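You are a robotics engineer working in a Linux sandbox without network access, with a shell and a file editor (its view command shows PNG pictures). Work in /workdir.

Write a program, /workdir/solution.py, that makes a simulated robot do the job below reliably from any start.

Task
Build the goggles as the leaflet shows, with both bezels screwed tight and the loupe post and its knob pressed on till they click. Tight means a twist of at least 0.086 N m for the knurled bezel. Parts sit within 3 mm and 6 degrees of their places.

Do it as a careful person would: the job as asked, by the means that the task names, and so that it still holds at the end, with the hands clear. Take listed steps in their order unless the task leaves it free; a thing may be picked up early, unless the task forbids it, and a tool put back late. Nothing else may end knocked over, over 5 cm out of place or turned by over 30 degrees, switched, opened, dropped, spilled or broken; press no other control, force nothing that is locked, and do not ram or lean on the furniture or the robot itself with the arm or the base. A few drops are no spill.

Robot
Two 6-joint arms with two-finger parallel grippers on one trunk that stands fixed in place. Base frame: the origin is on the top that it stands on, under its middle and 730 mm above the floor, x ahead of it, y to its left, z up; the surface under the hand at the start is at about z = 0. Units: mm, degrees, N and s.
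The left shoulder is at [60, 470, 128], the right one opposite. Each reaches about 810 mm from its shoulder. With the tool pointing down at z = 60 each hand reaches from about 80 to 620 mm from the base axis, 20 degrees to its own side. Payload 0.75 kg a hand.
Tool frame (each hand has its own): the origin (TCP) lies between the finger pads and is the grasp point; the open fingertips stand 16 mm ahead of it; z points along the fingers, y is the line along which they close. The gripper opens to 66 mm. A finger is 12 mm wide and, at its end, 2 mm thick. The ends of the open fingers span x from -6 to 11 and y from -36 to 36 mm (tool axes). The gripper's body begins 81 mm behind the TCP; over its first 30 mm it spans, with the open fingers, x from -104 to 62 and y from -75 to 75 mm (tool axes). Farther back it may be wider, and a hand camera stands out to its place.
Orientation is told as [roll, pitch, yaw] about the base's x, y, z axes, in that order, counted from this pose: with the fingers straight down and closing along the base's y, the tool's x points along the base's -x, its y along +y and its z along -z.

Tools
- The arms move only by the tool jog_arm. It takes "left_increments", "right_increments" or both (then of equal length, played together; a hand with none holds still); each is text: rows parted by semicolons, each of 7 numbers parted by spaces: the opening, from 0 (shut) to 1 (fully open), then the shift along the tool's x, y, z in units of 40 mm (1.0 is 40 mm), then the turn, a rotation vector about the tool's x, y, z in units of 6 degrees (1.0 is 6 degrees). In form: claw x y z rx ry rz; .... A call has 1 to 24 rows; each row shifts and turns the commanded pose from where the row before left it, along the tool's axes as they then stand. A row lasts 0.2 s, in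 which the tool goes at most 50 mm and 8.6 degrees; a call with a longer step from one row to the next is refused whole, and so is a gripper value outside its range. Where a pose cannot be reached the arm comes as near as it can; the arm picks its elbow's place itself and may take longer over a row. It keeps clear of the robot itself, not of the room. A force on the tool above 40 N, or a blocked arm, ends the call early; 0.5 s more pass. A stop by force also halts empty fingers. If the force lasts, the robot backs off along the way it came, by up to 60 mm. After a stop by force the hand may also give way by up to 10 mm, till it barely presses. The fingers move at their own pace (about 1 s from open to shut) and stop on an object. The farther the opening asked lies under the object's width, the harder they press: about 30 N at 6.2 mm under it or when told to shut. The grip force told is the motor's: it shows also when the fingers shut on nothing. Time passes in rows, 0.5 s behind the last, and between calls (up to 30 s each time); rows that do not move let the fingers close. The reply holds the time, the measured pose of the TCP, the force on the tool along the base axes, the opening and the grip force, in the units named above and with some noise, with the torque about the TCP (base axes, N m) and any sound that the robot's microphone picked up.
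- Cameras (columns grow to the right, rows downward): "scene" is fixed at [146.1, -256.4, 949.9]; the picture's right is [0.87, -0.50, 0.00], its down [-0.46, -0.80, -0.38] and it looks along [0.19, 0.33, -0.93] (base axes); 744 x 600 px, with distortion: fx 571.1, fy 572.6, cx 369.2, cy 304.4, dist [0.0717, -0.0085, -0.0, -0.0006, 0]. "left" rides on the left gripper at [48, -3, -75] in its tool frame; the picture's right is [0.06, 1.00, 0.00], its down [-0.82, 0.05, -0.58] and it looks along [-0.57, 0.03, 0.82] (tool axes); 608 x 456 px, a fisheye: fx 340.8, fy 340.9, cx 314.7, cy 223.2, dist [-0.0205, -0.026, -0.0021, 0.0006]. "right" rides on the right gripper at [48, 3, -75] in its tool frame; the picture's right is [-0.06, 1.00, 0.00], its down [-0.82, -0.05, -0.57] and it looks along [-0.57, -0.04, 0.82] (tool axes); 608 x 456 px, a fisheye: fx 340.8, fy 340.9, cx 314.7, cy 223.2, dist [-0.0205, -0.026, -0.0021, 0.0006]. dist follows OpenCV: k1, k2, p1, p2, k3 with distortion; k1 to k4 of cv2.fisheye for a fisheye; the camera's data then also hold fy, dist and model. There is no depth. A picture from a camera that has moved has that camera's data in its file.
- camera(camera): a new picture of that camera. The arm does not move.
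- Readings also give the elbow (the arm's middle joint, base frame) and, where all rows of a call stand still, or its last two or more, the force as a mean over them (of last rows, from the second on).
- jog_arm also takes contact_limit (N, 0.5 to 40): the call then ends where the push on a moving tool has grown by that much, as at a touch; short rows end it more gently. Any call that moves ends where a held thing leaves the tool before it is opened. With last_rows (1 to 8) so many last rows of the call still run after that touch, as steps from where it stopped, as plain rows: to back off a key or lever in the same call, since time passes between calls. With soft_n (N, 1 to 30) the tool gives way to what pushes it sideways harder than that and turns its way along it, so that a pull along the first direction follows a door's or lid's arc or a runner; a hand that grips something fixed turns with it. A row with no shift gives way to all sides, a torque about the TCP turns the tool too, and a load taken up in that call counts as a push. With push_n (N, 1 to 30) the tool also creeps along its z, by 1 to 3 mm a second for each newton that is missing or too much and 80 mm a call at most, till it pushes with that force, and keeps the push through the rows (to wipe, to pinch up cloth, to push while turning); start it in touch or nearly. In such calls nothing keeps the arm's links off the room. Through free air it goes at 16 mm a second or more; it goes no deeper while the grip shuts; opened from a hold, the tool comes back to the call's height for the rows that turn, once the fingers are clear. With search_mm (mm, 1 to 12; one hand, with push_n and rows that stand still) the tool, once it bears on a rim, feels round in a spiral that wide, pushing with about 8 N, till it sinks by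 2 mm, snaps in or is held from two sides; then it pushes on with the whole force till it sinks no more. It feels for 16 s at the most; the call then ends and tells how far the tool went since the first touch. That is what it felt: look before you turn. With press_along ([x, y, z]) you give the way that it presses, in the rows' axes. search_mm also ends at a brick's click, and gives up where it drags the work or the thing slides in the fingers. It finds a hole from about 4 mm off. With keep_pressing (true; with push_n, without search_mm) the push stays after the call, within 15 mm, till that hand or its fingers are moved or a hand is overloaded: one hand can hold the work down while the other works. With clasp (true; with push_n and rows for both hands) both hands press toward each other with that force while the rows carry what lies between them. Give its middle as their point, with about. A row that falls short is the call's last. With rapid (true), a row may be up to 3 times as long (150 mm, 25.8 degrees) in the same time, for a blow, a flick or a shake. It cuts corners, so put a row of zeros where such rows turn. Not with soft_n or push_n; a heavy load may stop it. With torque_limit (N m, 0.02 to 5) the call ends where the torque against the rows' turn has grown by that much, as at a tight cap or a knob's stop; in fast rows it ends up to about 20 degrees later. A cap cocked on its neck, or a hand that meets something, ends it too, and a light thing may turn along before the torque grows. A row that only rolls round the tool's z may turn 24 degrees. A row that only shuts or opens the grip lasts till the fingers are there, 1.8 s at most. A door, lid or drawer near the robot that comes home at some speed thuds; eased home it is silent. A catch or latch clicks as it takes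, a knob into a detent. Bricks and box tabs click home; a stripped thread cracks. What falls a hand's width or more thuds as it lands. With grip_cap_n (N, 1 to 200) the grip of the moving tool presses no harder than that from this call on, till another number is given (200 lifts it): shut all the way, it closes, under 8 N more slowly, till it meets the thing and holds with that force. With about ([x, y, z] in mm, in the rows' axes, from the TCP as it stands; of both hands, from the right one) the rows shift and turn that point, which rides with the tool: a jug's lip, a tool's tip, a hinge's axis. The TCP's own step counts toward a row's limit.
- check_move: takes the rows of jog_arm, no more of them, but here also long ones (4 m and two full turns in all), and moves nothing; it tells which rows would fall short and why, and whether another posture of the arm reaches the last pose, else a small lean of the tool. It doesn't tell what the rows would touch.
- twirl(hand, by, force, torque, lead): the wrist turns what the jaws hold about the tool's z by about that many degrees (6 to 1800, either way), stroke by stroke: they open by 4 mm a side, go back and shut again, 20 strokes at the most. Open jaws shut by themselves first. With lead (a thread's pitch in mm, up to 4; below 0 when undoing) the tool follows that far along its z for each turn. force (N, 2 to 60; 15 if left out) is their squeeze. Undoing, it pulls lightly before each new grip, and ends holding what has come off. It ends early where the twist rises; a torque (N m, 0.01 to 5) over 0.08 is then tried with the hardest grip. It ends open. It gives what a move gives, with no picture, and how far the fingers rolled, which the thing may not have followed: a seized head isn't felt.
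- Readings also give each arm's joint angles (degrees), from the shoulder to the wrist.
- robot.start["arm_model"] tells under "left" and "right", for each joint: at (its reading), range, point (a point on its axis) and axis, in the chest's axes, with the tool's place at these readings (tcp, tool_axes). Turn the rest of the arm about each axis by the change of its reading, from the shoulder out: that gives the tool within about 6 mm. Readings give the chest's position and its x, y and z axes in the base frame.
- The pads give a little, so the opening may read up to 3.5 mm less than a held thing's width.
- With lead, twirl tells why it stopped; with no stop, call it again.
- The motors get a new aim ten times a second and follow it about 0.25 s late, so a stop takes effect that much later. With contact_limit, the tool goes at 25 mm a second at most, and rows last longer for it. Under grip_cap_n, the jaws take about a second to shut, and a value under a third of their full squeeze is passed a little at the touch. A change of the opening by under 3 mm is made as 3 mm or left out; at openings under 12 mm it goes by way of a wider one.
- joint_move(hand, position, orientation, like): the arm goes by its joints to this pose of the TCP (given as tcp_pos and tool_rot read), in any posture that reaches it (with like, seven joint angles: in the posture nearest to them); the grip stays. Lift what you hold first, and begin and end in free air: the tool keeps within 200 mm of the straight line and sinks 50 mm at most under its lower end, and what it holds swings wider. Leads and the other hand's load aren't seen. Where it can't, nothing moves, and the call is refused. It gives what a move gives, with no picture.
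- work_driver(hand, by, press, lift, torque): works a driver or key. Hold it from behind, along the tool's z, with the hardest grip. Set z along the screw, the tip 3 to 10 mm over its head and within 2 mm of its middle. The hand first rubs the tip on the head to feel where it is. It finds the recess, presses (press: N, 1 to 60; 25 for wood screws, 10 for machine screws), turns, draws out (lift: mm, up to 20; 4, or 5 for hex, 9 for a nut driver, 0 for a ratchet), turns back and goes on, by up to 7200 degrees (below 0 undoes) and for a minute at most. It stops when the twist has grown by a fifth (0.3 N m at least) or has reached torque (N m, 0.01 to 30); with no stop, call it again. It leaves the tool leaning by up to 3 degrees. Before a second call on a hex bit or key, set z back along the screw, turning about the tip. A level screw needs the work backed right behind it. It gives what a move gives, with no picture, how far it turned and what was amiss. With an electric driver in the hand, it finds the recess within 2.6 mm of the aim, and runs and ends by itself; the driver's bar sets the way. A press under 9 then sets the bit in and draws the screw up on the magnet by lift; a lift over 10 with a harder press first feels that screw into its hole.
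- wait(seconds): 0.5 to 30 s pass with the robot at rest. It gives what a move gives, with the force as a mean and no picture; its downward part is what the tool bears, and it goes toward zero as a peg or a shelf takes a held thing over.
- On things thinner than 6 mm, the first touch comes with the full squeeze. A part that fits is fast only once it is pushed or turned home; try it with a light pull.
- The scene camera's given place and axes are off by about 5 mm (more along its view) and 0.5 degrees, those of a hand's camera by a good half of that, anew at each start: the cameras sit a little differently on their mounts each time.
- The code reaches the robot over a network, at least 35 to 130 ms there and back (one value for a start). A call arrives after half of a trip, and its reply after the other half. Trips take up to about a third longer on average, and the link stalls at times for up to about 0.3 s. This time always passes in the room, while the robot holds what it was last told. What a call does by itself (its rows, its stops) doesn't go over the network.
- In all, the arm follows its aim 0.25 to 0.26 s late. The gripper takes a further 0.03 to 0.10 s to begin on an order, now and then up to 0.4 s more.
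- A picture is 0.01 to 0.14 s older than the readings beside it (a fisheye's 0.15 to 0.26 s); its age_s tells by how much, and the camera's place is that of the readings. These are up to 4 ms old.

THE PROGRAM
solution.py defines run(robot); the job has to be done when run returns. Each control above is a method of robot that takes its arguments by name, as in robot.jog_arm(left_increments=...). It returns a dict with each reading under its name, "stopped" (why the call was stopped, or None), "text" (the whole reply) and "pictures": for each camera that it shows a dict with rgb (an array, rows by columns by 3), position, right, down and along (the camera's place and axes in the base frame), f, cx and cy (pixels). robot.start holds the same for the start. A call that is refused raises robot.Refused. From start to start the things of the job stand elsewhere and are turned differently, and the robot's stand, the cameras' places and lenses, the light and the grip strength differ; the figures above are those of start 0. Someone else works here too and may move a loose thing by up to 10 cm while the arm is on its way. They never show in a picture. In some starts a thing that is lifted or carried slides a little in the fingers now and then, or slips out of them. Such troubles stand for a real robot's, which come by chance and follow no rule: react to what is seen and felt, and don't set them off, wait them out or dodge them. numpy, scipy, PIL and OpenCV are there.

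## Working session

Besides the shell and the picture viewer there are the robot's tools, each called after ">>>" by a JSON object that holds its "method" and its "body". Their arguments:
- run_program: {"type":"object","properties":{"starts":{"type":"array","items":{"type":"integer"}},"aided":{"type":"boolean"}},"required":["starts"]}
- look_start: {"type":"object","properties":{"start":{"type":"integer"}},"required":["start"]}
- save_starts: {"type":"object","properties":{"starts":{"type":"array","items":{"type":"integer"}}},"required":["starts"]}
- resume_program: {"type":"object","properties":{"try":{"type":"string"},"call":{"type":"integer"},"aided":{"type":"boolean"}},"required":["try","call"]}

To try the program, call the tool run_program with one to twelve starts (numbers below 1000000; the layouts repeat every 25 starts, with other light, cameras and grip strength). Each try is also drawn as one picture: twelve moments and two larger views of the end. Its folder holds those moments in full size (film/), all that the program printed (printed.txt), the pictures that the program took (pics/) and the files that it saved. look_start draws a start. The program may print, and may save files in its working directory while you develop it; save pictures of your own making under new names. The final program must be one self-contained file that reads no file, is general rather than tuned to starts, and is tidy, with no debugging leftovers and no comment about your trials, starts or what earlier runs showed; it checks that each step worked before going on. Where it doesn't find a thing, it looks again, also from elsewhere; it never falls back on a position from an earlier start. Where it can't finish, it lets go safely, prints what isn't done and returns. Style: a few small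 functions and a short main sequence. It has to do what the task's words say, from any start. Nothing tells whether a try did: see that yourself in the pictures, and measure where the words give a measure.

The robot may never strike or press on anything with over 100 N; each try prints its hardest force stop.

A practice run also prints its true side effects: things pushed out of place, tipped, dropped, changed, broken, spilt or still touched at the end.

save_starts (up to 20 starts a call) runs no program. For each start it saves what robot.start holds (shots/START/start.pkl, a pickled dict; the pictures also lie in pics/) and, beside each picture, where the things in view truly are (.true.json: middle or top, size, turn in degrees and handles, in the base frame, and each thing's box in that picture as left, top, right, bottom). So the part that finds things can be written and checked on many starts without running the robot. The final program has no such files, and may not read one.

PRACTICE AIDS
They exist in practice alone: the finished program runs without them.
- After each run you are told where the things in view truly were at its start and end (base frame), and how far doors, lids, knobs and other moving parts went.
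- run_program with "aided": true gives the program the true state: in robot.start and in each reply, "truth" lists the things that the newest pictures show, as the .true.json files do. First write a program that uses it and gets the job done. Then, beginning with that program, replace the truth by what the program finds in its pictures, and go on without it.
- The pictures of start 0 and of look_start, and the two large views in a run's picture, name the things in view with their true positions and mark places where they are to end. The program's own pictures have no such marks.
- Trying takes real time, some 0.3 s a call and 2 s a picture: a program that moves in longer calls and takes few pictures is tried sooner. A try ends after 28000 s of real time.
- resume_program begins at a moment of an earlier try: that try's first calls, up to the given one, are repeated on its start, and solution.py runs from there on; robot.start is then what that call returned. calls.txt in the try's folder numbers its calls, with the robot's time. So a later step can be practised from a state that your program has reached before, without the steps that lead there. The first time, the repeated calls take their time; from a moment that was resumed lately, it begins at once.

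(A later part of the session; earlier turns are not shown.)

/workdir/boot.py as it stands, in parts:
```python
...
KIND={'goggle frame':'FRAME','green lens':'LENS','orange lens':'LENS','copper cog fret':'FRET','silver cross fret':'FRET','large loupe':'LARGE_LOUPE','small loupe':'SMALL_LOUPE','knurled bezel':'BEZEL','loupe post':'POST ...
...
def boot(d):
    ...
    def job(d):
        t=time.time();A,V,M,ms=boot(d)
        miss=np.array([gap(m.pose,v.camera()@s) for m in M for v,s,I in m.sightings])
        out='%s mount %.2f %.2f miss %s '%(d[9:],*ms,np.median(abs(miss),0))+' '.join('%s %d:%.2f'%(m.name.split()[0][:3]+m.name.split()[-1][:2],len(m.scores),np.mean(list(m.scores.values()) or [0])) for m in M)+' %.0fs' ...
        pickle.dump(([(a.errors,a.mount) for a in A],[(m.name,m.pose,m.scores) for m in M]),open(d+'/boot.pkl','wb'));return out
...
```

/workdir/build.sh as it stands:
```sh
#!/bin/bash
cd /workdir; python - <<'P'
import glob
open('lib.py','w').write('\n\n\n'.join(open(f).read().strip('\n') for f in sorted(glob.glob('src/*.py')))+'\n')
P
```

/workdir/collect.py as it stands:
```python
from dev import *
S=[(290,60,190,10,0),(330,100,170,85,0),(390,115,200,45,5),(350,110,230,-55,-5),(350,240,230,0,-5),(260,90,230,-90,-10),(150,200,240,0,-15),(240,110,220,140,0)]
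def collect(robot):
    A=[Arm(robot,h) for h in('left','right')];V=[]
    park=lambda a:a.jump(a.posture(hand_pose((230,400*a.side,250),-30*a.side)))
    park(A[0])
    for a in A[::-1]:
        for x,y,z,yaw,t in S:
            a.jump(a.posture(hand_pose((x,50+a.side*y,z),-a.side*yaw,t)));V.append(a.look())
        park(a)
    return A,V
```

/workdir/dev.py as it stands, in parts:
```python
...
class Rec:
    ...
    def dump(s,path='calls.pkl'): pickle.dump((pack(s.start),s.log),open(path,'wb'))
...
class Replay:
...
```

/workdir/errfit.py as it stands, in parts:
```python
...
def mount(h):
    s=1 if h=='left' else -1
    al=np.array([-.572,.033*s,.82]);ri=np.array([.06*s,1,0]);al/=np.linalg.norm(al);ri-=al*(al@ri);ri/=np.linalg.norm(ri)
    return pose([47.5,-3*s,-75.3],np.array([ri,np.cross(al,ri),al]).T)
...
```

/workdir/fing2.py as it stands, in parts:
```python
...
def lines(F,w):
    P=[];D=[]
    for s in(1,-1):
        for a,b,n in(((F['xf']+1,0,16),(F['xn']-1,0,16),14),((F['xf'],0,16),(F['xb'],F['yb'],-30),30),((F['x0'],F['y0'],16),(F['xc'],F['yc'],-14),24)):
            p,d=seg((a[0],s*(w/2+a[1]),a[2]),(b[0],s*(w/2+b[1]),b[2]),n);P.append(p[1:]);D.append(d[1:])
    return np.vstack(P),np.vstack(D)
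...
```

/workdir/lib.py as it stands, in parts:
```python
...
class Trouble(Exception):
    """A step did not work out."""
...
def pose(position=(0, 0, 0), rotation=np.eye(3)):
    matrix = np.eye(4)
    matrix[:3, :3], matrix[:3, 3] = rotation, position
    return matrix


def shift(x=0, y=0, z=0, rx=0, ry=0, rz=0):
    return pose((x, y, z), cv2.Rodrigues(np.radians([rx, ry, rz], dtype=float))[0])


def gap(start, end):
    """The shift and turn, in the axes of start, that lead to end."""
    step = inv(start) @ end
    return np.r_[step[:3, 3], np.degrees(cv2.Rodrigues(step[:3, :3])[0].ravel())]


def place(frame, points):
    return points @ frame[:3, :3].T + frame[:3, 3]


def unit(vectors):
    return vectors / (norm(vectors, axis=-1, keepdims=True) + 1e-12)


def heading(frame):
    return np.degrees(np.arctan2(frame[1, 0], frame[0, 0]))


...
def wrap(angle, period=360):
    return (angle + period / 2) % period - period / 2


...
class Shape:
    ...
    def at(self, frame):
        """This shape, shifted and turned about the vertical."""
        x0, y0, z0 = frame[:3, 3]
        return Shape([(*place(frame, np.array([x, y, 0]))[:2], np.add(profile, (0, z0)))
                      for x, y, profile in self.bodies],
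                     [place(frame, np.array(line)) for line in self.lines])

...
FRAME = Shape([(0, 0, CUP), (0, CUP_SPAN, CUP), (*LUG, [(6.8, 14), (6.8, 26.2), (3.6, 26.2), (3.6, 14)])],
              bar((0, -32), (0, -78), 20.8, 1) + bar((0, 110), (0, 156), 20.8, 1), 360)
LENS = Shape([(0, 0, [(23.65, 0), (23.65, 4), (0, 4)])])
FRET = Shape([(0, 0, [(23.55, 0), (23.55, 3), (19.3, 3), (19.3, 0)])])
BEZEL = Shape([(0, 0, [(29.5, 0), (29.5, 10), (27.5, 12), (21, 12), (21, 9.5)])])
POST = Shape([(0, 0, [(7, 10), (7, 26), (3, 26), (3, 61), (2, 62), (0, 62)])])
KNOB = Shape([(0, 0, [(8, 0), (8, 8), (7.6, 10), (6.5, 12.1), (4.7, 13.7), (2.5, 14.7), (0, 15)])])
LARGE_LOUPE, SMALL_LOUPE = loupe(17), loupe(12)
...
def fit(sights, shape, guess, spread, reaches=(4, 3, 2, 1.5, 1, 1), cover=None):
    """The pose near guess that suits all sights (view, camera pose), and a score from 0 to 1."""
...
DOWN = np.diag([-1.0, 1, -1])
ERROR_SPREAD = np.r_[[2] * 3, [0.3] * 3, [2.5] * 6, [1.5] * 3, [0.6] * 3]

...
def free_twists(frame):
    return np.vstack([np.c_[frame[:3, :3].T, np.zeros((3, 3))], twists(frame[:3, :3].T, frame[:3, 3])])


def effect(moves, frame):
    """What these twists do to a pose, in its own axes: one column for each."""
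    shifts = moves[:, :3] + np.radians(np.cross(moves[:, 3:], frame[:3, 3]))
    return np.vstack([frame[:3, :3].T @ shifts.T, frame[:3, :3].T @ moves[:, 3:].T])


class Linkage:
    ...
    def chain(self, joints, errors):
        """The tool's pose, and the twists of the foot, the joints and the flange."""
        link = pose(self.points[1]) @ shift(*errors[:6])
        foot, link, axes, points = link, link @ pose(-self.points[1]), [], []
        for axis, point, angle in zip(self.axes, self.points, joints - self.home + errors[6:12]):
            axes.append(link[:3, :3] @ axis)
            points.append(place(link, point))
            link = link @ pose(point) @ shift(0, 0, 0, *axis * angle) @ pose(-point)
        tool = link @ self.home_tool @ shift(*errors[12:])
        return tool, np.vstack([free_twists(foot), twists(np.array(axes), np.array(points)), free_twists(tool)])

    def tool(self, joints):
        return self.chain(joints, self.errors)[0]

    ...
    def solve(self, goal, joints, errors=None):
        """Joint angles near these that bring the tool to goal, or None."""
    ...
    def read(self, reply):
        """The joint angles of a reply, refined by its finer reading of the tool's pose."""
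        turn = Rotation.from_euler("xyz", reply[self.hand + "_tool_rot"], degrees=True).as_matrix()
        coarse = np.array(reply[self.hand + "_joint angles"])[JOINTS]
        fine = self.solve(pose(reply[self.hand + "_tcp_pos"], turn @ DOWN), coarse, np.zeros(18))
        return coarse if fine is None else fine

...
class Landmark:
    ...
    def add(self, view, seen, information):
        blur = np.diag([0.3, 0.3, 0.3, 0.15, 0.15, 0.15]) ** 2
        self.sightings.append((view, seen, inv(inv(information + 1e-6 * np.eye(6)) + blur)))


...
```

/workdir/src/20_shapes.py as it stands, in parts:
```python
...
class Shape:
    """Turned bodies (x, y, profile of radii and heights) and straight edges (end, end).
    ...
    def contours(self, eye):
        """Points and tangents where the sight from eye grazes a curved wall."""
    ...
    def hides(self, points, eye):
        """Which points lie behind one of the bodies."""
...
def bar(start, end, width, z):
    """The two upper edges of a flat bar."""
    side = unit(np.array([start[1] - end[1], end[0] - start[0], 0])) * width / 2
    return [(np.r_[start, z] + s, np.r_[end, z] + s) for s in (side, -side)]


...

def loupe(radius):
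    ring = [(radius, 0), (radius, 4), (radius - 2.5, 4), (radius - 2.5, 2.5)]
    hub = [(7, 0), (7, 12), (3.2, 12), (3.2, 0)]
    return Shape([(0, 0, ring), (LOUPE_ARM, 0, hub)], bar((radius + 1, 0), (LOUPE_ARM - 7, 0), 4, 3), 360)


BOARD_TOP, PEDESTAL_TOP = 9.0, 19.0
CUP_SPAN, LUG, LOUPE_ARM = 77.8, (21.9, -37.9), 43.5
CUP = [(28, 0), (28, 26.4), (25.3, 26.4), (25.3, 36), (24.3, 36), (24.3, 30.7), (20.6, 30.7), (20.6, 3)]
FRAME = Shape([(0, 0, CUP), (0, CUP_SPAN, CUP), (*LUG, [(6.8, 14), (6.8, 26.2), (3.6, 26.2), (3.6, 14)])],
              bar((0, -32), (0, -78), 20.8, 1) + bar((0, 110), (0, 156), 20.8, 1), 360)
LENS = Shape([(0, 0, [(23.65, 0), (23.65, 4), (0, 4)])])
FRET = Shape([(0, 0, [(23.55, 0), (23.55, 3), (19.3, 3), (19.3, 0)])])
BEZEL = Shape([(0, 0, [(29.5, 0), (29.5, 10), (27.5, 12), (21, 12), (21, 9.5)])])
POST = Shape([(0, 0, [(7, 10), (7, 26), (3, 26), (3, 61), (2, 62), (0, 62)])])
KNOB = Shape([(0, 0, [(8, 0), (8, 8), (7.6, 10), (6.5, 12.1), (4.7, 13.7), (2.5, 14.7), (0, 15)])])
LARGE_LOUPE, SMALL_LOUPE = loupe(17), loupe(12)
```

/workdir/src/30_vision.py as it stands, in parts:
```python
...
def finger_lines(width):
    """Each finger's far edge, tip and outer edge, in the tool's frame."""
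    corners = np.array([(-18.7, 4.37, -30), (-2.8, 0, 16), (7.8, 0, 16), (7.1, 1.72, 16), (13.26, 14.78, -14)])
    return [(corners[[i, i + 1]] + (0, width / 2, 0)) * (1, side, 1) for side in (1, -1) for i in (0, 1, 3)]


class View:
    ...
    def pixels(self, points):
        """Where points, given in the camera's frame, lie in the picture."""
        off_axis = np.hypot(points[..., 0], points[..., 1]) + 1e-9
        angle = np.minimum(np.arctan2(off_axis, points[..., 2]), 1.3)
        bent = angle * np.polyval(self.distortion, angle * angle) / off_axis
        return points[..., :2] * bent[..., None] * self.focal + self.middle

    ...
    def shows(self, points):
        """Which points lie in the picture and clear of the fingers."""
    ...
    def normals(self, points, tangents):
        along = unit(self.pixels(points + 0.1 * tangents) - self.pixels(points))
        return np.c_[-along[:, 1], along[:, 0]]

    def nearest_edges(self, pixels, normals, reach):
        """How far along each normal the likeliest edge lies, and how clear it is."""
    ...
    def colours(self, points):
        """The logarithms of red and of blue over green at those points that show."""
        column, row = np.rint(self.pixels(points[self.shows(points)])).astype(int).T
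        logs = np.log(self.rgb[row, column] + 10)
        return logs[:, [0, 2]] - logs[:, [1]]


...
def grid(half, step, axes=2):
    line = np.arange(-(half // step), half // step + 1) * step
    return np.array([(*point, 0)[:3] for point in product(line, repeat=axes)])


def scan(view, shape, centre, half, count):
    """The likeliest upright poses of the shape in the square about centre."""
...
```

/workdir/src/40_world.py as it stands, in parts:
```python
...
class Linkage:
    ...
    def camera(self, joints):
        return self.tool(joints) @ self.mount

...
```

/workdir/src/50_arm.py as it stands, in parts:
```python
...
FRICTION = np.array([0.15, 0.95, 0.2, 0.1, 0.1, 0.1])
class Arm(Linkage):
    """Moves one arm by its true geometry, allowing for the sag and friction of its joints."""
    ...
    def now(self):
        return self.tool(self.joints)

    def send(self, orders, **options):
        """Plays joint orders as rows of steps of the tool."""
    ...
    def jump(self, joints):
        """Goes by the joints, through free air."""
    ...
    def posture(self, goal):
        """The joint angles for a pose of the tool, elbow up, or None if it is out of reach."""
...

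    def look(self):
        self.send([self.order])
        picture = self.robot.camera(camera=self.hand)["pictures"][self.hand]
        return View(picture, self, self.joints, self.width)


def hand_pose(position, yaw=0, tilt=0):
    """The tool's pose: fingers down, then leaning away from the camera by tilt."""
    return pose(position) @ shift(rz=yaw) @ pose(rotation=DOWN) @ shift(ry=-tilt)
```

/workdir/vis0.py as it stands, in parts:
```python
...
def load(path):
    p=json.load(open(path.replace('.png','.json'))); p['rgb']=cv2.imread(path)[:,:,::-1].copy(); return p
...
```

```bash
cd /workdir; cat > geo.py <<'E'
"""joint refinement of the shapes' numbers. sets: list of (A,V,M) with M[i].kind, M[i].views (indices), optional .cover"""
from dev import *
def params(sh):
    P=[]
    seen=[]
    for b,(x,y,pr) in enumerate(sh.bodies):
        if x: P.append(('x',b))
        if y: P.append(('y',b))
        if any(pr is q for q in seen): continue
        seen.append(pr)
        for i,(r,z) in enumerate(pr):
            if r: P.append(('r',b,i))
            P.append(('z',b,i))
    if sh.lines: P+=[('lw',),('lz',)]
    return P
def apply(sh,P,x):
    cp={};B=[[a,b,cp.setdefault(id(pr),np.array(pr,float))] for a,b,pr in sh.bodies];L=np.array(sh.lines,float)
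    for p,v in zip(P,x):
        if p[0] in'xy': B[p[1]]['xy'.index(p[0])]+=v
        elif p[0] in 'rz': B[p[1]][2][p[2],'rz'.index(p[0])]+=v
        elif p[0]=='lz': L[...,2]+=v
        else: d=unit(L[0::2]-L[1::2])*v/2;L[0::2]+=d;L[1::2]-=d
    return Shape([tuple(b) for b in B],list(L),sh.period)
def allpts(sh,eye):
    p,t=sh.contours(eye);return np.vstack([sh.points,p]),np.vstack([sh.tangents,t])
def refine(sets,shapes,fixed,reaches=(1.5,1.2,1,1,1,1),sd=.4):
    names=list(shapes);PP={k:params(shapes[k]) for k in names};off=dict(zip(names,np.cumsum([0]+[len(PP[k]) for k in names])));G=sum(map(len,PP.values()))
    tot=np.zeros(G);pri=np.array([1e4 if fixed(k,p,shapes[k]) else sd**-2 for k in names for p in PP[k]])*len(sets)
    for A,V,M in sets:
        for v in V: v.j=np.zeros(6)
    for reach in reaches:
        D={k:[apply(shapes[k],PP[k],e) for e in np.eye(len(PP[k]))*1e-5] for k in names};H=np.diag(pri);g=-pri*tot;back=[];stat={};inf=np.zeros(G)
        for A,V,M in sets:
            n=36+6*len(M)+6*len(V);N=np.zeros((n+G,n+G));b=np.zeros(n+G)
            sp=np.r_[np.tile(ERROR_SPREAD,2),np.ravel([m.spread for m in M]),np.tile([.2,.2,.2,.05,.05,.05],len(V))]
            N[:n,:n]=np.diag(sp**-2.);b[:n]=sp**-2.*np.concatenate([-a.errors for a in A]+[gap(m.pose,m.guess) for m in M]+[-v.j for v in V])
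            for mi,m in enumerate(M):
                sh=shapes[m.kind]
                for i in m.views:
                    v=V[i];tool,mv=v.arm.chain(v.joints,v.arm.errors);C=tool@v.arm.mount@shift(*v.j);S=inv(C)@m.pose;eye=inv(S)[:3,3]
                    P,T=allpts(sh,eye);keep=~sh.hides(P,eye)&v.shows(place(S,P))
                    if getattr(m,'cover',None): keep&=~m.cover.hides(P,eye)
                    if keep.sum()<10: continue
                    dP=[allpts(s,eye)[0] for s in D[m.kind]];dP=np.array([(d-P)[keep]*1e5 if len(d)==len(P) else 0*P[keep] for d in dP])
                    p=P[keep];X=place(S,p);u=v.pixels(X);nn=v.normals(X,T[keep]@S[:3,:3].T);o,w=v.nearest_edges(u,nn,reach)
                    sl=np.stack([((v.pixels(X+.01*ax)-u)*nn).sum(1)*100 for ax in S[:3,:3].T],1);J6=np.c_[sl,np.radians(np.cross(p,sl))]
                    J=np.c_[-J6@effect(mv,m.pose),J6,-J6@effect(free_twists(C),m.pose),np.einsum('knj,nj->nk',dP,sl)]
                    ix=np.r_[18*A.index(v.arm)+np.arange(18),36+6*mi+np.arange(6),36+6*len(M)+6*i+np.arange(6),n+off[m.kind]+np.arange(len(dP))]
                    W=J.T*w*300/(len(p)+50);N[np.ix_(ix,ix)]+=W@J;b[ix]+=W@o
                    st=stat.setdefault(m.kind,np.zeros((2,len(sh.points)+1)));idx=np.minimum(np.nonzero(keep)[0],len(sh.points));np.add.at(st[0],idx,w);np.add.at(st[1],idx,1)
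            K=np.linalg.solve(N[:n,:n],np.c_[N[:n,n:],b[:n]]);H+=N[n:,n:]-N[n:,:n]@K[:,:-1];g+=b[n:]-N[n:,:n]@K[:,-1];back.append(K)
        dx=np.linalg.solve(H,g)*1.4;tot+=dx
        for (A,V,M),K in zip(sets,back):
            s=1.4*K[:,-1]-K[:,:-1]@dx
            for k,a in enumerate(A): a.errors=a.errors+s[18*k:18*k+18]
            for k,m in enumerate(M): m.pose=m.pose@shift(*s[36+6*k:42+6*k])
            for k,v in enumerate(V): v.j=v.j+s[36+6*len(M)+6*k:42+6*len(M)+6*k]
        old=dict(shapes)
        for k in names: shapes[k]=apply(shapes[k],PP[k],dx[off[k]:off[k]+len(PP[k])])
    for k in names:
        if k not in stat: continue
        sh=shapes[k];print(k,'score %.2f'%(stat[k][0].sum()/stat[k][1].sum()),'contour %.2f'%(stat[k][0,-1]/(stat[k][1,-1]+1e-9)))
        for (x,y,pr),(x0,y0,p0) in zip(sh.bodies,old[k].bodies):
            def q(r,z):
                m=np.r_[(abs(np.hypot(old[k].points[:,0]-x0,old[k].points[:,1]-y0)-r)<1e-6)&(abs(old[k].points[:,2]-z)<1e-6),False];c=stat[k][1,m].sum()
                return '%d'%(100*stat[k][0,m].sum()/c) if c>20 else '-'
            print('   %.2f %.2f'%(x,y),' '.join('(%.2f,%.2f):%s'%(*a,q(*b)) for a,b in zip(pr,p0)))
        if sh.lines: print('   lines w %.2f z %.2f'%(norm(sh.lines[0][0]-sh.lines[1][0]),sh.lines[0][0][2]))
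    print('jitter',np.std([v.j for A,V,M in sets for v in V],0));E=np.array([a.errors for A,V,M in sets for a in A])
    for k in (0,1): print('errors mean',E[k::2].mean(0),'\n  sd',E[k::2].std(0))
TOP=dict(FRAME=(36,0),LENS=(4,),FRET=(3,),BEZEL=(12,),POST=(62,),KNOB=(15,0),LARGE_LOUPE=(12,0),SMALL_LOUPE=(12,0))
def fixed(k,p,sh): return p[0]=='z' and any(abs(sh.bodies[p[1]][2][p[2]][1]-t)<.05 for t in TOP.get(k,()))
E
cat > t.py <<'E'
from boot import *
from geo import *
sets=[]
for d in sorted(glob.glob('runs/013*'))[:8]:
    A,V,M,_=boot(d)
    for m in M: m.kind=KIND[m.name];m.views=list(m.scores)
    sets.append((A,V,M))
refine(sets,{k:getattr(lib,k) for k in TOP},fixed)
E
export OMP_NUM_THREADS=1 OPENBLAS_NUM_THREADS=1; time python t.py
```

```text
FRAME score 0.83 contour 0.67
   0.00 0.00 (28.87,0.00):74 (28.09,26.16):86 (25.55,26.83):80 (24.94,36.00):81 (24.94,36.00):81 (24.33,30.85):92 (20.61,30.82):94 (20.64,3.22):84
   0.00 78.25 (28.87,0.00):79 (28.09,26.16):86 (25.55,26.83):79 (24.94,36.00):82 (24.94,36.00):82 (24.33,30.85):93 (20.61,30.82):95 (20.64,3.22):86
   22.04 -38.12 (6.93,13.76):46 (6.80,26.28):79 (3.55,26.12):86 (3.49,13.99):58
   lines w 20.74 z 1.47
LENS score 0.89 contour 0.86
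   0.00 0.00 (22.15,1.19):86 (23.79,4.00):88 (0.00,4.00):-
FRET score 0.88 contour 0.85
   0.00 0.00 (22.82,0.95):90 (23.65,3.00):88 (19.21,3.00):87 (20.60,0.87):82
BEZEL score 0.85 contour 0.65
   0.00 0.00 (29.83,1.42):81 (29.61,10.09):- (27.62,12.00):81 (21.16,12.00):92 (22.10,10.08):91
POST score 0.72 contour 0.79
   0.00 0.00 (6.75,10.81):81 (6.80,27.24):73 (2.67,27.29):72 (2.99,60.93):50 (1.83,62.00):58 (0.00,62.00):-
KNOB score 0.91 contour 0.88
   0.00 0.00 (7.64,0.00):93 (8.13,8.00):- (7.90,10.13):- (6.91,12.33):- (4.73,13.75):- (2.50,14.70):- (0.00,15.00):-
LARGE_LOUPE score 0.79 contour 0.61
   0.00 0.00 (17.66,0.00):80 (16.67,3.44):65 (14.54,4.73):92 (15.21,3.73):88
   43.89 0.00 (6.85,0.00):83 (6.82,12.00):75 (2.74,12.00):97 (3.08,-0.00):-
   lines w 3.86 z 2.68
SMALL_LOUPE score 0.79 contour 0.62
   0.00 0.00 (12.62,0.00):75 (11.91,4.24):- (9.58,4.71):91 (10.40,3.26):88
   44.06 0.00 (6.79,0.00):82 (6.85,12.00):66 (2.83,12.00):96 (3.44,0.00):35
   lines w 3.93 z 2.78
jitter [0.08 0.09 0.11 0.02 0.02 0.03]
errors mean [-0.97  0.48  0.65  0.12  0.06 -0.    0.27  0.03 -0.1  -0.61 -0.38 -0.8   0.98  0.28 -0.01  0.21  0.32  0.05] 
  sd [6.66 1.93 0.82 0.18 0.27 0.01 0.68 0.27 0.32 2.19 1.91 1.81 0.18 0.12 0.51 0.04 0.06 0.1 ]
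errors mean [ 0.89  0.06  0.85 -0.02  0.14 -0.   -0.11 -0.08  0.02  0.25  0.28 -0.77  1.15  0.34  0.34 -0.1   0.27 -0.04] 
  sd [4.4  1.69 0.84 0.14 0.4  0.01 0.7  0.27 0.29 2.25 1.53 2.15 0.08 0.08 0.27 0.06 0.04 0.12]
real	1m15.520s
user	1m11.659s
sys	0m1.739s
```

```bash
cd /workdir; python - <<'E'
import re
p='src/20_shapes.py';s=open(p).read()
s=s[:s.index('def loupe')]+'''def loupe(radius):
    ring = [(radius + 0.6, 0), (radius - 0.2, 4), (radius - 2.45, 4.7), (radius - 1.7, 3.5)]
    hub = [(6.85, 0), (6.85, 12), (2.8, 12), (3.2, 0)]
    return Shape([(0, 0, ring), (LOUPE_ARM, 0, hub)], bar((radius + 1, 0), (LOUPE_ARM - 7, 0), 3.9, 2.7), 360)


BOARD_TOP, PEDESTAL_TOP = 9.0, 19.0
CUP_SPAN, LUG, LOUPE_ARM = 78, (22, -38.1), 44
CUP = [(28.9, 0), (28.1, 26.2), (25.5, 26.8), (24.9, 36), (24.3, 30.8), (20.6, 30.8), (20.6, 3.2)]
FRAME = Shape([(0, 0, CUP), (0, CUP_SPAN, CUP), (*LUG, [(6.9, 14), (6.8, 26.2), (3.55, 26.2), (3.5, 14)])],
              bar((0, -32), (0, -78), 20.7, 1.5) + bar((0, 110), (0, 156), 20.7, 1.5), 360)
LENS = Shape([(0, 0, [(23.3, 0.5), (23.8, 4), (0, 4)])])
FRET = Shape([(0, 0, [(23.2, 0.5), (23.65, 3), (19.2, 3), (20, 0.5)])])
BEZEL = Shape([(0, 0, [(29.8, 1.4), (29.6, 10), (27.6, 12), (21.15, 12), (22, 10)])])
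POST = Shape([(0, 0, [(6.8, 10.8), (6.8, 27.2), (2.8, 27.2), (2.9, 61), (1.8, 62), (0, 62)])])
KNOB = Shape([(0, 0, [(7.7, 0), (8.1, 8), (7.9, 10.1), (6.9, 12.3), (4.7, 13.8), (2.5, 14.7), (0, 15)])])
LARGE_LOUPE, SMALL_LOUPE = loupe(17), loupe(12)
'''
open(p,'w').write(s)
import numpy as np,sys
from dev import *
c=np.array([(-18.7, 4.37, -30), (-2.8, 0, 16), (7.8, 0, 16), (7.1, 1.72, 16), (13.26, 14.78, -14)])
print(place(shift(1.05,0,.15,0,.3,0),c))
p='src/30_vision.py';s=open(p).read()
s=s.replace('[(-18.7, 4.37, -30), (-2.8, 0, 16), (7.8, 0, 16), (7.1, 1.72, 16), (13.26, 14.78, -14)]','[(-17.8, 4.37, -29.8), (-1.67, 0, 16.1), (8.93, 0, 16.1), (8.23, 1.72, 16.1), (14.24, 14.78, -13.9)]')
open(p,'w').write(s)
p='src/40_world.py';s=open(p).read()
s=s.replace('''        link = pose(self.points[1]) @ shift(*errors[:6])
        foot, link, axes, points = link, link @ pose(-self.points[1]), [], []
''','''        foot = link = shift(*errors[:6])
        axes, points = [], []
''').replace('[2] * 3, [0.3] * 3, [2.5] * 6, [1.5] * 3, [0.6] * 3]','2, 2, 2, 0.3, 0.3, 0.7, 1, 1, 1, 2.5, 2.5, 2.5, [0.6] * 3, [0.3] * 3]').replace('np.r_[2, 2','np.r_[2, 2')
open(p,'w').write(s)
E
./build.sh; grep -n ERROR_SPREAD lib.py | head -1
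cat > t.py <<'E'
from boot import *
from multiprocessing import Pool
def job(d):
    A,V,M,ms=boot(d);pickle.dump(([(a.errors,a.mount) for a in A],[(m.name,m.pose,m.scores) for m in M]),open(d+'/boot.pkl','wb'))
    return [a.errors for a in A]
E=np.array(Pool(2).map(job,sorted(glob.glob('runs/013*'))))
for k in(0,1): print(E[:,k].mean(0),'\n',E[:,k].std(0))
print(np.c_[E[:,0,:9],E[:,1,:9]])
E
export OMP_NUM_THREADS=1 OPENBLAS_NUM_THREADS=1; time python t.py
```

```text
[[-17.81   4.37 -29.75]
 [ -1.67   0.    16.16]
 [  8.93   0.    16.11]
 [  8.23   1.72  16.11]
 [ 14.24  14.78 -13.92]]
336:ERROR_SPREAD = np.r_[2, 2, 2, 0.3, 0.3, 0.7, 1, 1, 1, 2.5, 2.5, 2.5, [0.6] * 3, [0.3] * 3]
[-0.01  1.02 -0.47  0.14  0.07  0.1   0.07 -0.05 -0.14  0.26 -0.14 -0.18 -0.14  0.32  0.03  0.22  0.06  0.  ] 
 [1.19 1.9  1.   0.09 0.27 0.69 0.95 0.18 0.35 2.22 1.76 1.99 0.18 0.11 0.19 0.03 0.06 0.03]
[-0.04 -0.59  0.96 -0.21  0.09 -0.13 -0.04 -0.12  0.19  0.47 -0.44 -0.41  0.18  0.26  0.01 -0.1  -0.01 -0.01] 
 [0.91 1.84 0.75 0.1  0.35 0.53 0.75 0.29 0.27 2.29 1.54 2.34 0.1  0.11 0.19 0.04 0.03 0.03]
[[ 1.79  3.71  0.06  0.03 -0.31 -0.67 -1.33  0.16  0.21  1.06 -2.18  1.56 -0.11  0.1   0.51 -0.55  0.    0.05]
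 [-0.29  0.2  -1.86  0.29 -0.28  0.28  0.09  0.    0.16 -1.49  1.84 -0.64 -0.17 -0.14 -0.88  0.78  0.    0.17]
 [-1.14 -3.13 -1.72  0.23  0.08 -0.08  1.68  0.   -0.18 -0.74 -0.98  1.82 -0.03  0.92 -0.86  0.02 -0.81 -0.23]
 [-1.62  0.74  0.55  0.24  0.1   1.17  1.13  0.04 -0.22  0.89 -2.86  1.15 -0.19 -0.09 -0.05 -1.18 -0.25  0.59]
 [-0.09 -0.45 -0.98  0.22  0.01 -0.18  0.43  0.09 -0.15  0.38  0.04  0.29 -0.31  0.14  0.47  0.17  0.08 -0.12]
 [-1.53  0.33 -0.35  0.07  0.08  1.09  1.    0.02 -0.51  0.84 -0.42  0.07 -0.23  0.54  0.76 -0.06 -0.38  0.1 ]
 [ 2.09  1.22  0.74 -0.03 -0.18 -1.37 -1.18  0.05  0.52  0.74 -1.23  1.34 -0.14 -0.1   0.1  -0.99  0.09  0.12]
 [-0.92  0.69 -0.24  0.19  0.44  0.58  0.88 -0.25 -0.19 -0.49  2.3   0.83 -0.31 -0.38  0.14  0.68  0.19  0.8 ]
 [ 0.23  1.08  1.21  0.13 -0.02  0.14 -0.49 -0.09  0.21 -1.77  2.03  0.91 -0.37  0.39 -0.82  1.43 -0.44  0.35]
 [-0.2   0.55 -0.72  0.13  0.13  0.21  0.12 -0.15 -0.21 -0.54  0.12  1.03 -0.3   0.   -0.32  0.43  0.02  0.22]
 [ 1.48  4.45 -0.29  0.06  0.67 -0.4  -1.05 -0.55 -0.49  0.4  -3.2   2.26 -0.23 -0.2  -0.32 -0.64  0.15  0.13]
 [ 0.12  2.9  -2.02  0.12  0.13  0.47 -0.45  0.02 -0.81  0.27 -2.51  0.87 -0.1  -0.11 -0.31 -0.52 -0.05  0.12]]
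real	0m43.632s
user	1m22.826s
sys	0m1.014s
```

```bash
cd /workdir; sed -i 's/np.r_\[2, 2, 2, 0.3, 0.3, 0.7, 1, 1, 1, 2.5/np.r_[5, 5, 2, 0.3, 0.4, 0.3, 1, 0.7, 0.7, 2.5/' src/40_world.py; ./build.sh
cat > t.py <<'E'
from boot import *
from multiprocessing import Pool
def ring(x,r,z,n=12): a=np.arange(n)*2*np.pi/n;return np.c_[x+r*np.cos(a),r*np.sin(a),z+0*a]
K=dict(LENS=(19,np.r_[ring(0,20,4),ring(0,10,4)]),FRET=(19,ring(0,21.4,3,24)),BEZEL=(7,ring(0,24.5,12,24)),LARGE_LOUPE=(9,ring(44,4.8,12)),SMALL_LOUPE=(9,ring(44,4.8,12)),POST=(9,np.r_[ring(0,1,50,4),ring(0,1,40,4),ring(0,1,56,4)]),KNOB=(9,np.r_[ring(0,4,8),ring(0,3,3)]))
def job(d):
    A,V=collect(Replay(d+'/calls.pkl'));cal,M=pickle.load(open(d+'/boot.pkl','rb'))
    for a,(e,m) in zip(A,cal): a.errors,a.mount=e,m
    out=[];t0=time.time()
    F=M[0][1]
    for v in V: v.base=np.median(v.colours(place(inv(v.camera()),grid(140,8)*(1,2.5,1)+(370,50,9))),0)
    for k,(z,probe) in K.items():
        sh=getattr(lib,k);C=[];tl=10 if k=='BEZEL' else .5
        for v in V:
            for g in scan(v,sh,np.array([290,50,z]),380,3):
                if not 20<g[0,3]<545: continue
                T,s=fit([(v,v.camera())],sh,g,[3,3,5 if tl>1 else 1,tl,tl,5],(2,1.5,1))
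                if s>.45 and all(norm(T[:3,3]-c[:3,3])>6 for c in C): C.append(T)
        for T in C:
            S=[];col=[]
            for v in V:
                seen=inv(v.camera())@T
                if norm(seen[:3,3])>420 or v.shows(place(seen,sh.points)).mean()<.7: continue
                T2,s=fit([(v,v.camera())],sh,T,[2,2,1,.5,.5,2],(2,1.5,1));S.append(s);c=v.colours(place(inv(v.camera())@T2,probe))
                if len(c): col.append(np.median(c,0)-v.base)
            if not S: continue
            near=min(M,key=lambda m:norm(m[1][:2,3]-T[:2,3]));dist=norm(near[1][:2,3]-T[:2,3])
            out.append((d[9:],k,near[0],dist,T[:3,3],np.array(S),np.array(col),wrap(heading(T)-heading(near[1]))))
    print(d,time.time()-t0,flush=True);return out
pickle.dump(sum(Pool(2).map(job,sorted(glob.glob('runs/013*'))),[]),open('cand.pkl','wb'))
E
export OMP_NUM_THREADS=1 OPENBLAS_NUM_THREADS=1; time python t.py | head -3
cat > t2.py <<'E'
from boot import *
O=pickle.load(open('cand.pkl','rb'))
for k in dict.fromkeys(o[1] for o in O):
    print(k)
    R=[o for o in O if o[1]==k];tr=[o for o in R if KIND[o[2]]==k and o[3]<4];fa=[o for o in R if not(KIND[o[2]]==k and o[3]<4)]
    for n in dict.fromkeys(o[2] for o in tr):
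        X=[o for o in tr if o[2]==n];c=np.array([np.median(o[6],0) for o in X]);ca=np.vstack([o[6] for o in X])
        print('  true',n,len(X),'median scores',np.sort([np.median(o[5]) for o in X])[[0,1,2,-1]],'tint',np.median(c,0),c.min(0),c.max(0),'single 10/90',np.percentile(ca,10,0),np.percentile(ca,90,0),'yaw',np.max([abs(o[7]) for o in X]).round(1))
    print('  false',len(fa))
    for o in sorted(fa,key=lambda o:-np.median(np.r_[o[5],.3]))[:4]: print('    ',o[0],o[2],round(o[3]),o[4].round(),'%.2f n%d'%(np.median(o[5]),len(o[5])),np.median(o[6],0))
E
python t2.py
```

```text
runs/013_start0 57.263638496398926
runs/013_start10 57.304229974746704
runs/013_start1 57.50721096992493/workdir/lib.py:296: RuntimeWarning: Mean of empty slice.
  if keep.mean() < 0.4:
numpy/_core/_methods.py:144: RuntimeWarning: invalid value encountered in scalar divide
  ret = ret.dtype.type(ret / rcount)
/workdir/lib.py:296: RuntimeWarning: Mean of empty slice.
  if keep.mean() < 0.4:
numpy/_core/_methods.py:144: RuntimeWarning: invalid value encountered in scalar divide
  ret = ret.dtype.type(ret / rcount)
multiprocessing.pool.RemoteTraceback: 
"""
Traceback (most recent call last):
  File "/workdir/t.py", line 28, in job
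    print(d,time.time()-t0,flush=True);return out
    ~~~~~^^^^^^^^^^^^^^^^^^^^^^^^^^^^^
BrokenPipeError: [Errno 32] Broken pipe
"""

The above exception was the direct cause of the following exception:

Traceback (most recent call last):
  File "/workdir/t.py", line 29, in <module>
    pickle.dump(sum(Pool(2).map(job,sorted(glob.glob('runs/013*'))),[]),open('cand.pkl','wb'))
                    ~~~~~~~~~~~^^^^^^^^^^^^^^^^^^^^^^^^^^^^^^^^^^^^
BrokenPipeError: [Errno 32] Broken pipe

real	3m55.174s
user	7m31.978s
sys	0m1.492s
Traceback (most recent call last):
  File "/workdir/t2.py", line 2, in <module>
    O=pickle.load(open('cand.pkl','rb'))
                  ~~~~^^^^^^^^^^^^^^^^^
FileNotFoundError: [Errno 2] No such file or directory: 'cand.pkl'
```

```bash
cd /workdir; sed -i 's/    if keep.mean() < 0.4:/    if keep.sum() <= 0.4 * len(keep):/' src/30_vision.py; ./build.sh; cp t.py cand.py; export OMP_NUM_THREADS=1 OPENBLAS_NUM_THREADS=1; python cand.py >/dev/null; python t2.py
```

```text
LENS
  true green lens 12 median scores [0.75 0.75 0.75 0.85] tint [-0.9  -0.37] [-1.1  -0.58] [-0.21  0.29] single 10/90 [-1.17 -0.61] [-0.19  0.29] yaw 0.0
  true orange lens 12 median scores [0.84 0.85 0.85 0.87] tint [ 0.45 -1.16] [-0.04 -1.22] [ 0.5  -0.34] single 10/90 [ 0.36 -1.22] [ 0.5  -1.07] yaw 0.0
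  false 205
     start0 copper cog fret 1 [ 416. -110.   16.] 0.86 n4 [ 0.26 -0.25]
     start18 copper cog fret 1 [ 416. -110.   16.] 0.86 n4 [ 0.26 -0.22]
     start1 copper cog fret 0 [ 416. -110.   17.] 0.85 n4 [ 0.33 -0.26]
     start5 copper cog fret 0 [ 415. -111.   17.] 0.83 n5 [ 0.32 -0.26]
FRET
  true copper cog fret 12 median scores [0.74 0.79 0.82 0.87] tint [ 0.25 -0.25] [-0.07 -0.32] [0.37 0.08] single 10/90 [-0.06 -0.32] [0.4  0.08] yaw 0.0
  true silver cross fret 10 median scores [0.62 0.82 0.86 0.89] tint [-0.06  0.14] [-0.09  0.08] [0.   0.19] single 10/90 [-0.13  0.07] [0.  0.2] yaw 0.0
  false 168
     start10 knurled bezel 3 [ 485. -200.   18.] 0.58 n3 [ 0.01 -0.24]
     start18 goggle frame 1 [325.  11.  19.] 0.58 n9 [ 0.16 -0.46]
     start13 goggle frame 78 [325.  89.  19.] 0.53 n12 [ 0.17 -0.47]
     start13 knurled bezel 1 [ 196. -130.   19.] 0.53 n5 [ 0.13 -0.41]
BEZEL
  true knurled bezel 29 median scores [0.49 0.49 0.52 0.81] tint [ 0.08 -0.45] [-0.1 -0.6] [0.21 0.1 ] single 10/90 [-0.1  -0.55] [ 0.18 -0.1 ] yaw 0.3
  false 214
     start13 goggle frame 78 [327.  89.   6.] 0.50 n11 [ 0.21 -0.5 ]
     start4 goggle frame 3 [325.  14.   8.] 0.50 n11 [ 0.2  -0.48]
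     start0 goggle frame 75 [324.  86.   2.] 0.48 n10 [ 0.23 -0.29]
     start20 goggle frame 80 [324.  91.   5.] 0.48 n12 [ 0.24 -0.41]
LARGE_LOUPE
  true large loupe 12 median scores [0.75 0.75 0.75 0.81] tint [ 0.08 -0.38] [ 0.01 -0.43] [ 0.15 -0.27] single 10/90 [-0.08 -0.47] [ 0.15 -0.21] yaw 0.3
  false 73
     start7 small loupe 8 [514. 224.   9.] 0.47 n4 [ 0.2  -0.47]
     start21 goggle frame 5 [328.  14.  10.] 0.38 n10 [ 0.18 -0.55]
     start18 goggle frame 8 [326.  19.  11.] 0.32 n9 [ 0.08 -0.35]
     start3 small loupe 6 [321. 343.   9.] 0.31 n5 [ 0.12 -0.31]
SMALL_LOUPE
  true small loupe 12 median scores [0.4  0.42 0.51 0.81] tint [ 0.11 -0.39] [ 0.   -0.47] [ 0.21 -0.  ] single 10/90 [-0.   -0.46] [ 0.2 -0. ] yaw 103.2
  false 57
     start13 large loupe 4 [427.  81.  10.] 0.58 n11 [ 0.04 -0.33]
     start23 large loupe 1 [454.  33.   8.] 0.57 n11 [ 0.15 -0.43]
     start10 large loupe 3 [433.  82.   8.] 0.57 n11 [ 0.03 -0.34]
     start3 large loupe 4 [442.  64.   7.] 0.56 n9 [ 0.04 -0.33]
POST
  true loupe post 12 median scores [0.63 0.63 0.63 0.75] tint [ 0.03 -0.03] [ 0.01 -0.05] [ 0.04 -0.01] single 10/90 [-0.01 -0.07] [0.06 0.01] yaw 0.0
  false 50
     start4 knurled bezel 125 [233. 369.   9.] 0.51 n1 [-0.08  0.11]
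     start10 goggle frame 44 [347. -27.   9.] 0.40 n9 [-0.  0.]
     start7 goggle frame 44 [347. -27.   9.] 0.39 n9 [ 0.02 -0.02]
     start1 silver cross fret 156 [233. 368.   9.] 0.45 n1 [-0.05  0.1 ]
KNOB
  true copper knob 12 median scores [0.57 0.68 0.69 0.75] tint [ 0.38 -0.33] [ 0.29 -0.45] [ 0.55 -0.24] single 10/90 [ 0.25 -0.42] [ 0.54 -0.23] yaw 0.0
  false 166
     start20 large loupe 42 [435.  97.   8.] 0.59 n9 [ 0.1  -0.46]
     start10 small loupe 42 [327. 336.   8.] 0.61 n4 [ 0.14 -0.47]
     start18 small loupe 43 [336. 335.   8.] 0.58 n4 [ 0.15 -0.48]
     start23 small loupe 42 [360. 346.   8.] 0.56 n5 [ 0.2 -0.5]
```

```bash
cd /workdir
python - <<'E'
p='src/50_arm.py';s=open(p).read()
s=s.replace('''    def look(self):''','''    def lead(self, start, end):
        """How far the order has to lie from the joints while they turn from start to end."""
        sliding = np.minimum(abs(end - start) / 0.4, 1)
        return (1 - sliding) * (self.order - start) + sliding * (FRICTION * np.sign(end - start) - self.sag)

    def glide(self, goal, pace=30, **options):
        """Moves the tool along a straight line."""
        end, origin = self.posture(goal), self.now()[:3, 3]
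        if end is None:
            raise Trouble(f"the {self.hand} arm cannot reach there")
        count = int(max(norm(goal[:3, 3] - origin) / pace, abs(end - self.joints)[3:].max() / 6)) + 1
        path, orders = [self.joints], []
        for share in np.arange(1, count + 1) / count:
            between = self.joints + share * (end - self.joints)
            aim = pose(origin + share * (goal[:3, 3] - origin), self.tool(between)[:3, :3])
            exact = self.solve(aim, between)
            path.append(between if exact is None else exact)
        lead = self.lead(self.joints, end)
        orders = [joints + lead for joints in path[1:]]
        for first in range(0, len(orders), 20):
            if self.send(orders[first:first + 20], **options)["stopped"]:
                break

    def look(self):''')
open(p,'w').write(s)
E
./build.sh
cat > solution.py <<'E'
import sys; sys.path.insert(0,'/workdir')
from dev import *
def run(robot):
    log=open('log.txt','w')
    L,a=Arm(robot,'left'),Arm(robot,'right')
    L.jump(L.posture(hand_pose((250,380,250))))
    for p,yaw,tilt in (((347,-27,115),30,0),((325,11,105),0,0),((325,89,105),65,22),((350,-165,90),40,0)):
      G=hand_pose(p,yaw,tilt);err=lambda:a.now()[:3,3]-G[:3,3]
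      a.jump(a.posture(pose((0,0,45))@G))
      for pol in (1,2,3,1,2,3):
        a.glide(pose((0,0,45))@G);e0=err();a.glide(pose((0,0,7))@G,pace=12);tr=[err()]
        for k in range(25):
            e=err()
            if np.hypot(*e[:2])<.4 and abs(e[2])<.5: break
            d=-e*[.7,.7,.5];d[2]=max(d[2],-2)
            T,mv=a.chain(a.joints,a.errors);J=effect(mv[6:12],pose(T[:3,3]))
            if pol==1: dq=np.linalg.solve(J,np.r_[d,0,0,0])
            else:
                dq=np.zeros(6);dq[[0,2,4]]=np.linalg.solve(J[:3,[0,2,4]],d)
            if pol==3: a.send([a.order+dq*f for f in (.25,.5,.75,1)])
            else: a.send([a.order+dq])
            tr.append(err())
        tr=np.array(tr);print(p,pol,'up',e0.round(1),'first',tr[0].round(1),'n',len(tr)-1,'min z %.1f'%tr[:,2].min(),'tilt',gap(G,a.now())[3:].round(1),'z',*tr[1:14,2].round(1),'xy',*np.hypot(*tr[1:14,:2].T).round(1),file=log,flush=True)
E
```

```text
(no output)
```

>>> {"method": "run_program", "body": {"starts": [2]}}

```text
start 2: the program ran to its end; ended at 464 s after 464 calls; force stops 0; side effects: none; picture: runs/014_start2/film.png
truly, at the start (base frame, mm): goggle frame middle [325.0, 50.0, 27.0], turned -90.0 degrees; green lens middle [350.0, -165.0, 21.0], turned -90.0 degrees; orange lens middle [415.0, 220.0, 21.0], turned -90.0 degrees; copper cog fret middle [415.0, -110.0, 21.0], turned -90.0 degrees; silver cross fret middle [350.0, 265.0, 21.0], turned -90.0 degrees; large loupe middle [455.0, 37.0, 15.0], turned -4.0 degrees; small loupe middle [479.0, -111.0, 15.0], turned -110.0 degrees; knurled bezel middle [275.0, 225.0, 15.0], turned -90.0 degrees; knurled bezel middle [241.0, -208.0, 15.0], turned -128.0 degrees; loupe post middle [440.0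, -35.0, 40.0], turned -90.0 degrees; copper knob middle [485.0, -177.0, 17.0], turned -17.0 degrees; beige project board middle [370.0, 50.0, 10.0], turned -90.0 degrees; goggles leaflet middle [640.0, 50.0, 133.0], turned -90.0 degrees
truly, at the end (base frame, mm): goggle frame middle [325.0, 50.0, 27.0], turned -90.0 degrees; green lens middle [350.0, -165.0, 21.0], turned -90.0 degrees; orange lens middle [415.0, 220.0, 21.0], turned -90.0 degrees; copper cog fret middle [415.0, -110.0, 21.0], turned -90.0 degrees; silver cross fret middle [350.0, 265.0, 21.0], turned -90.0 degrees; large loupe middle [455.0, 37.0, 15.0], turned -4.0 degrees; small loupe middle [479.0, -111.0, 15.0], turned -110.0 degrees; knurled bezel middle [275.0, 225.0, 15.0], turned -90.0 degrees; knurled bezel middle [241.0, -208.0, 15.0], turned -128.0 degrees; loupe post middle [440.0, -35.0, 40.0], turned -90.0 degrees; copper knob middle [485.0, -177.0, 17.0], turned -17.0 degrees; beige project board middle [370.0, 50.0, 10.0], turned -90.0 degrees; goggles leaflet middle [640.0, 50.0, 133.0], turned -90.0 degrees
```

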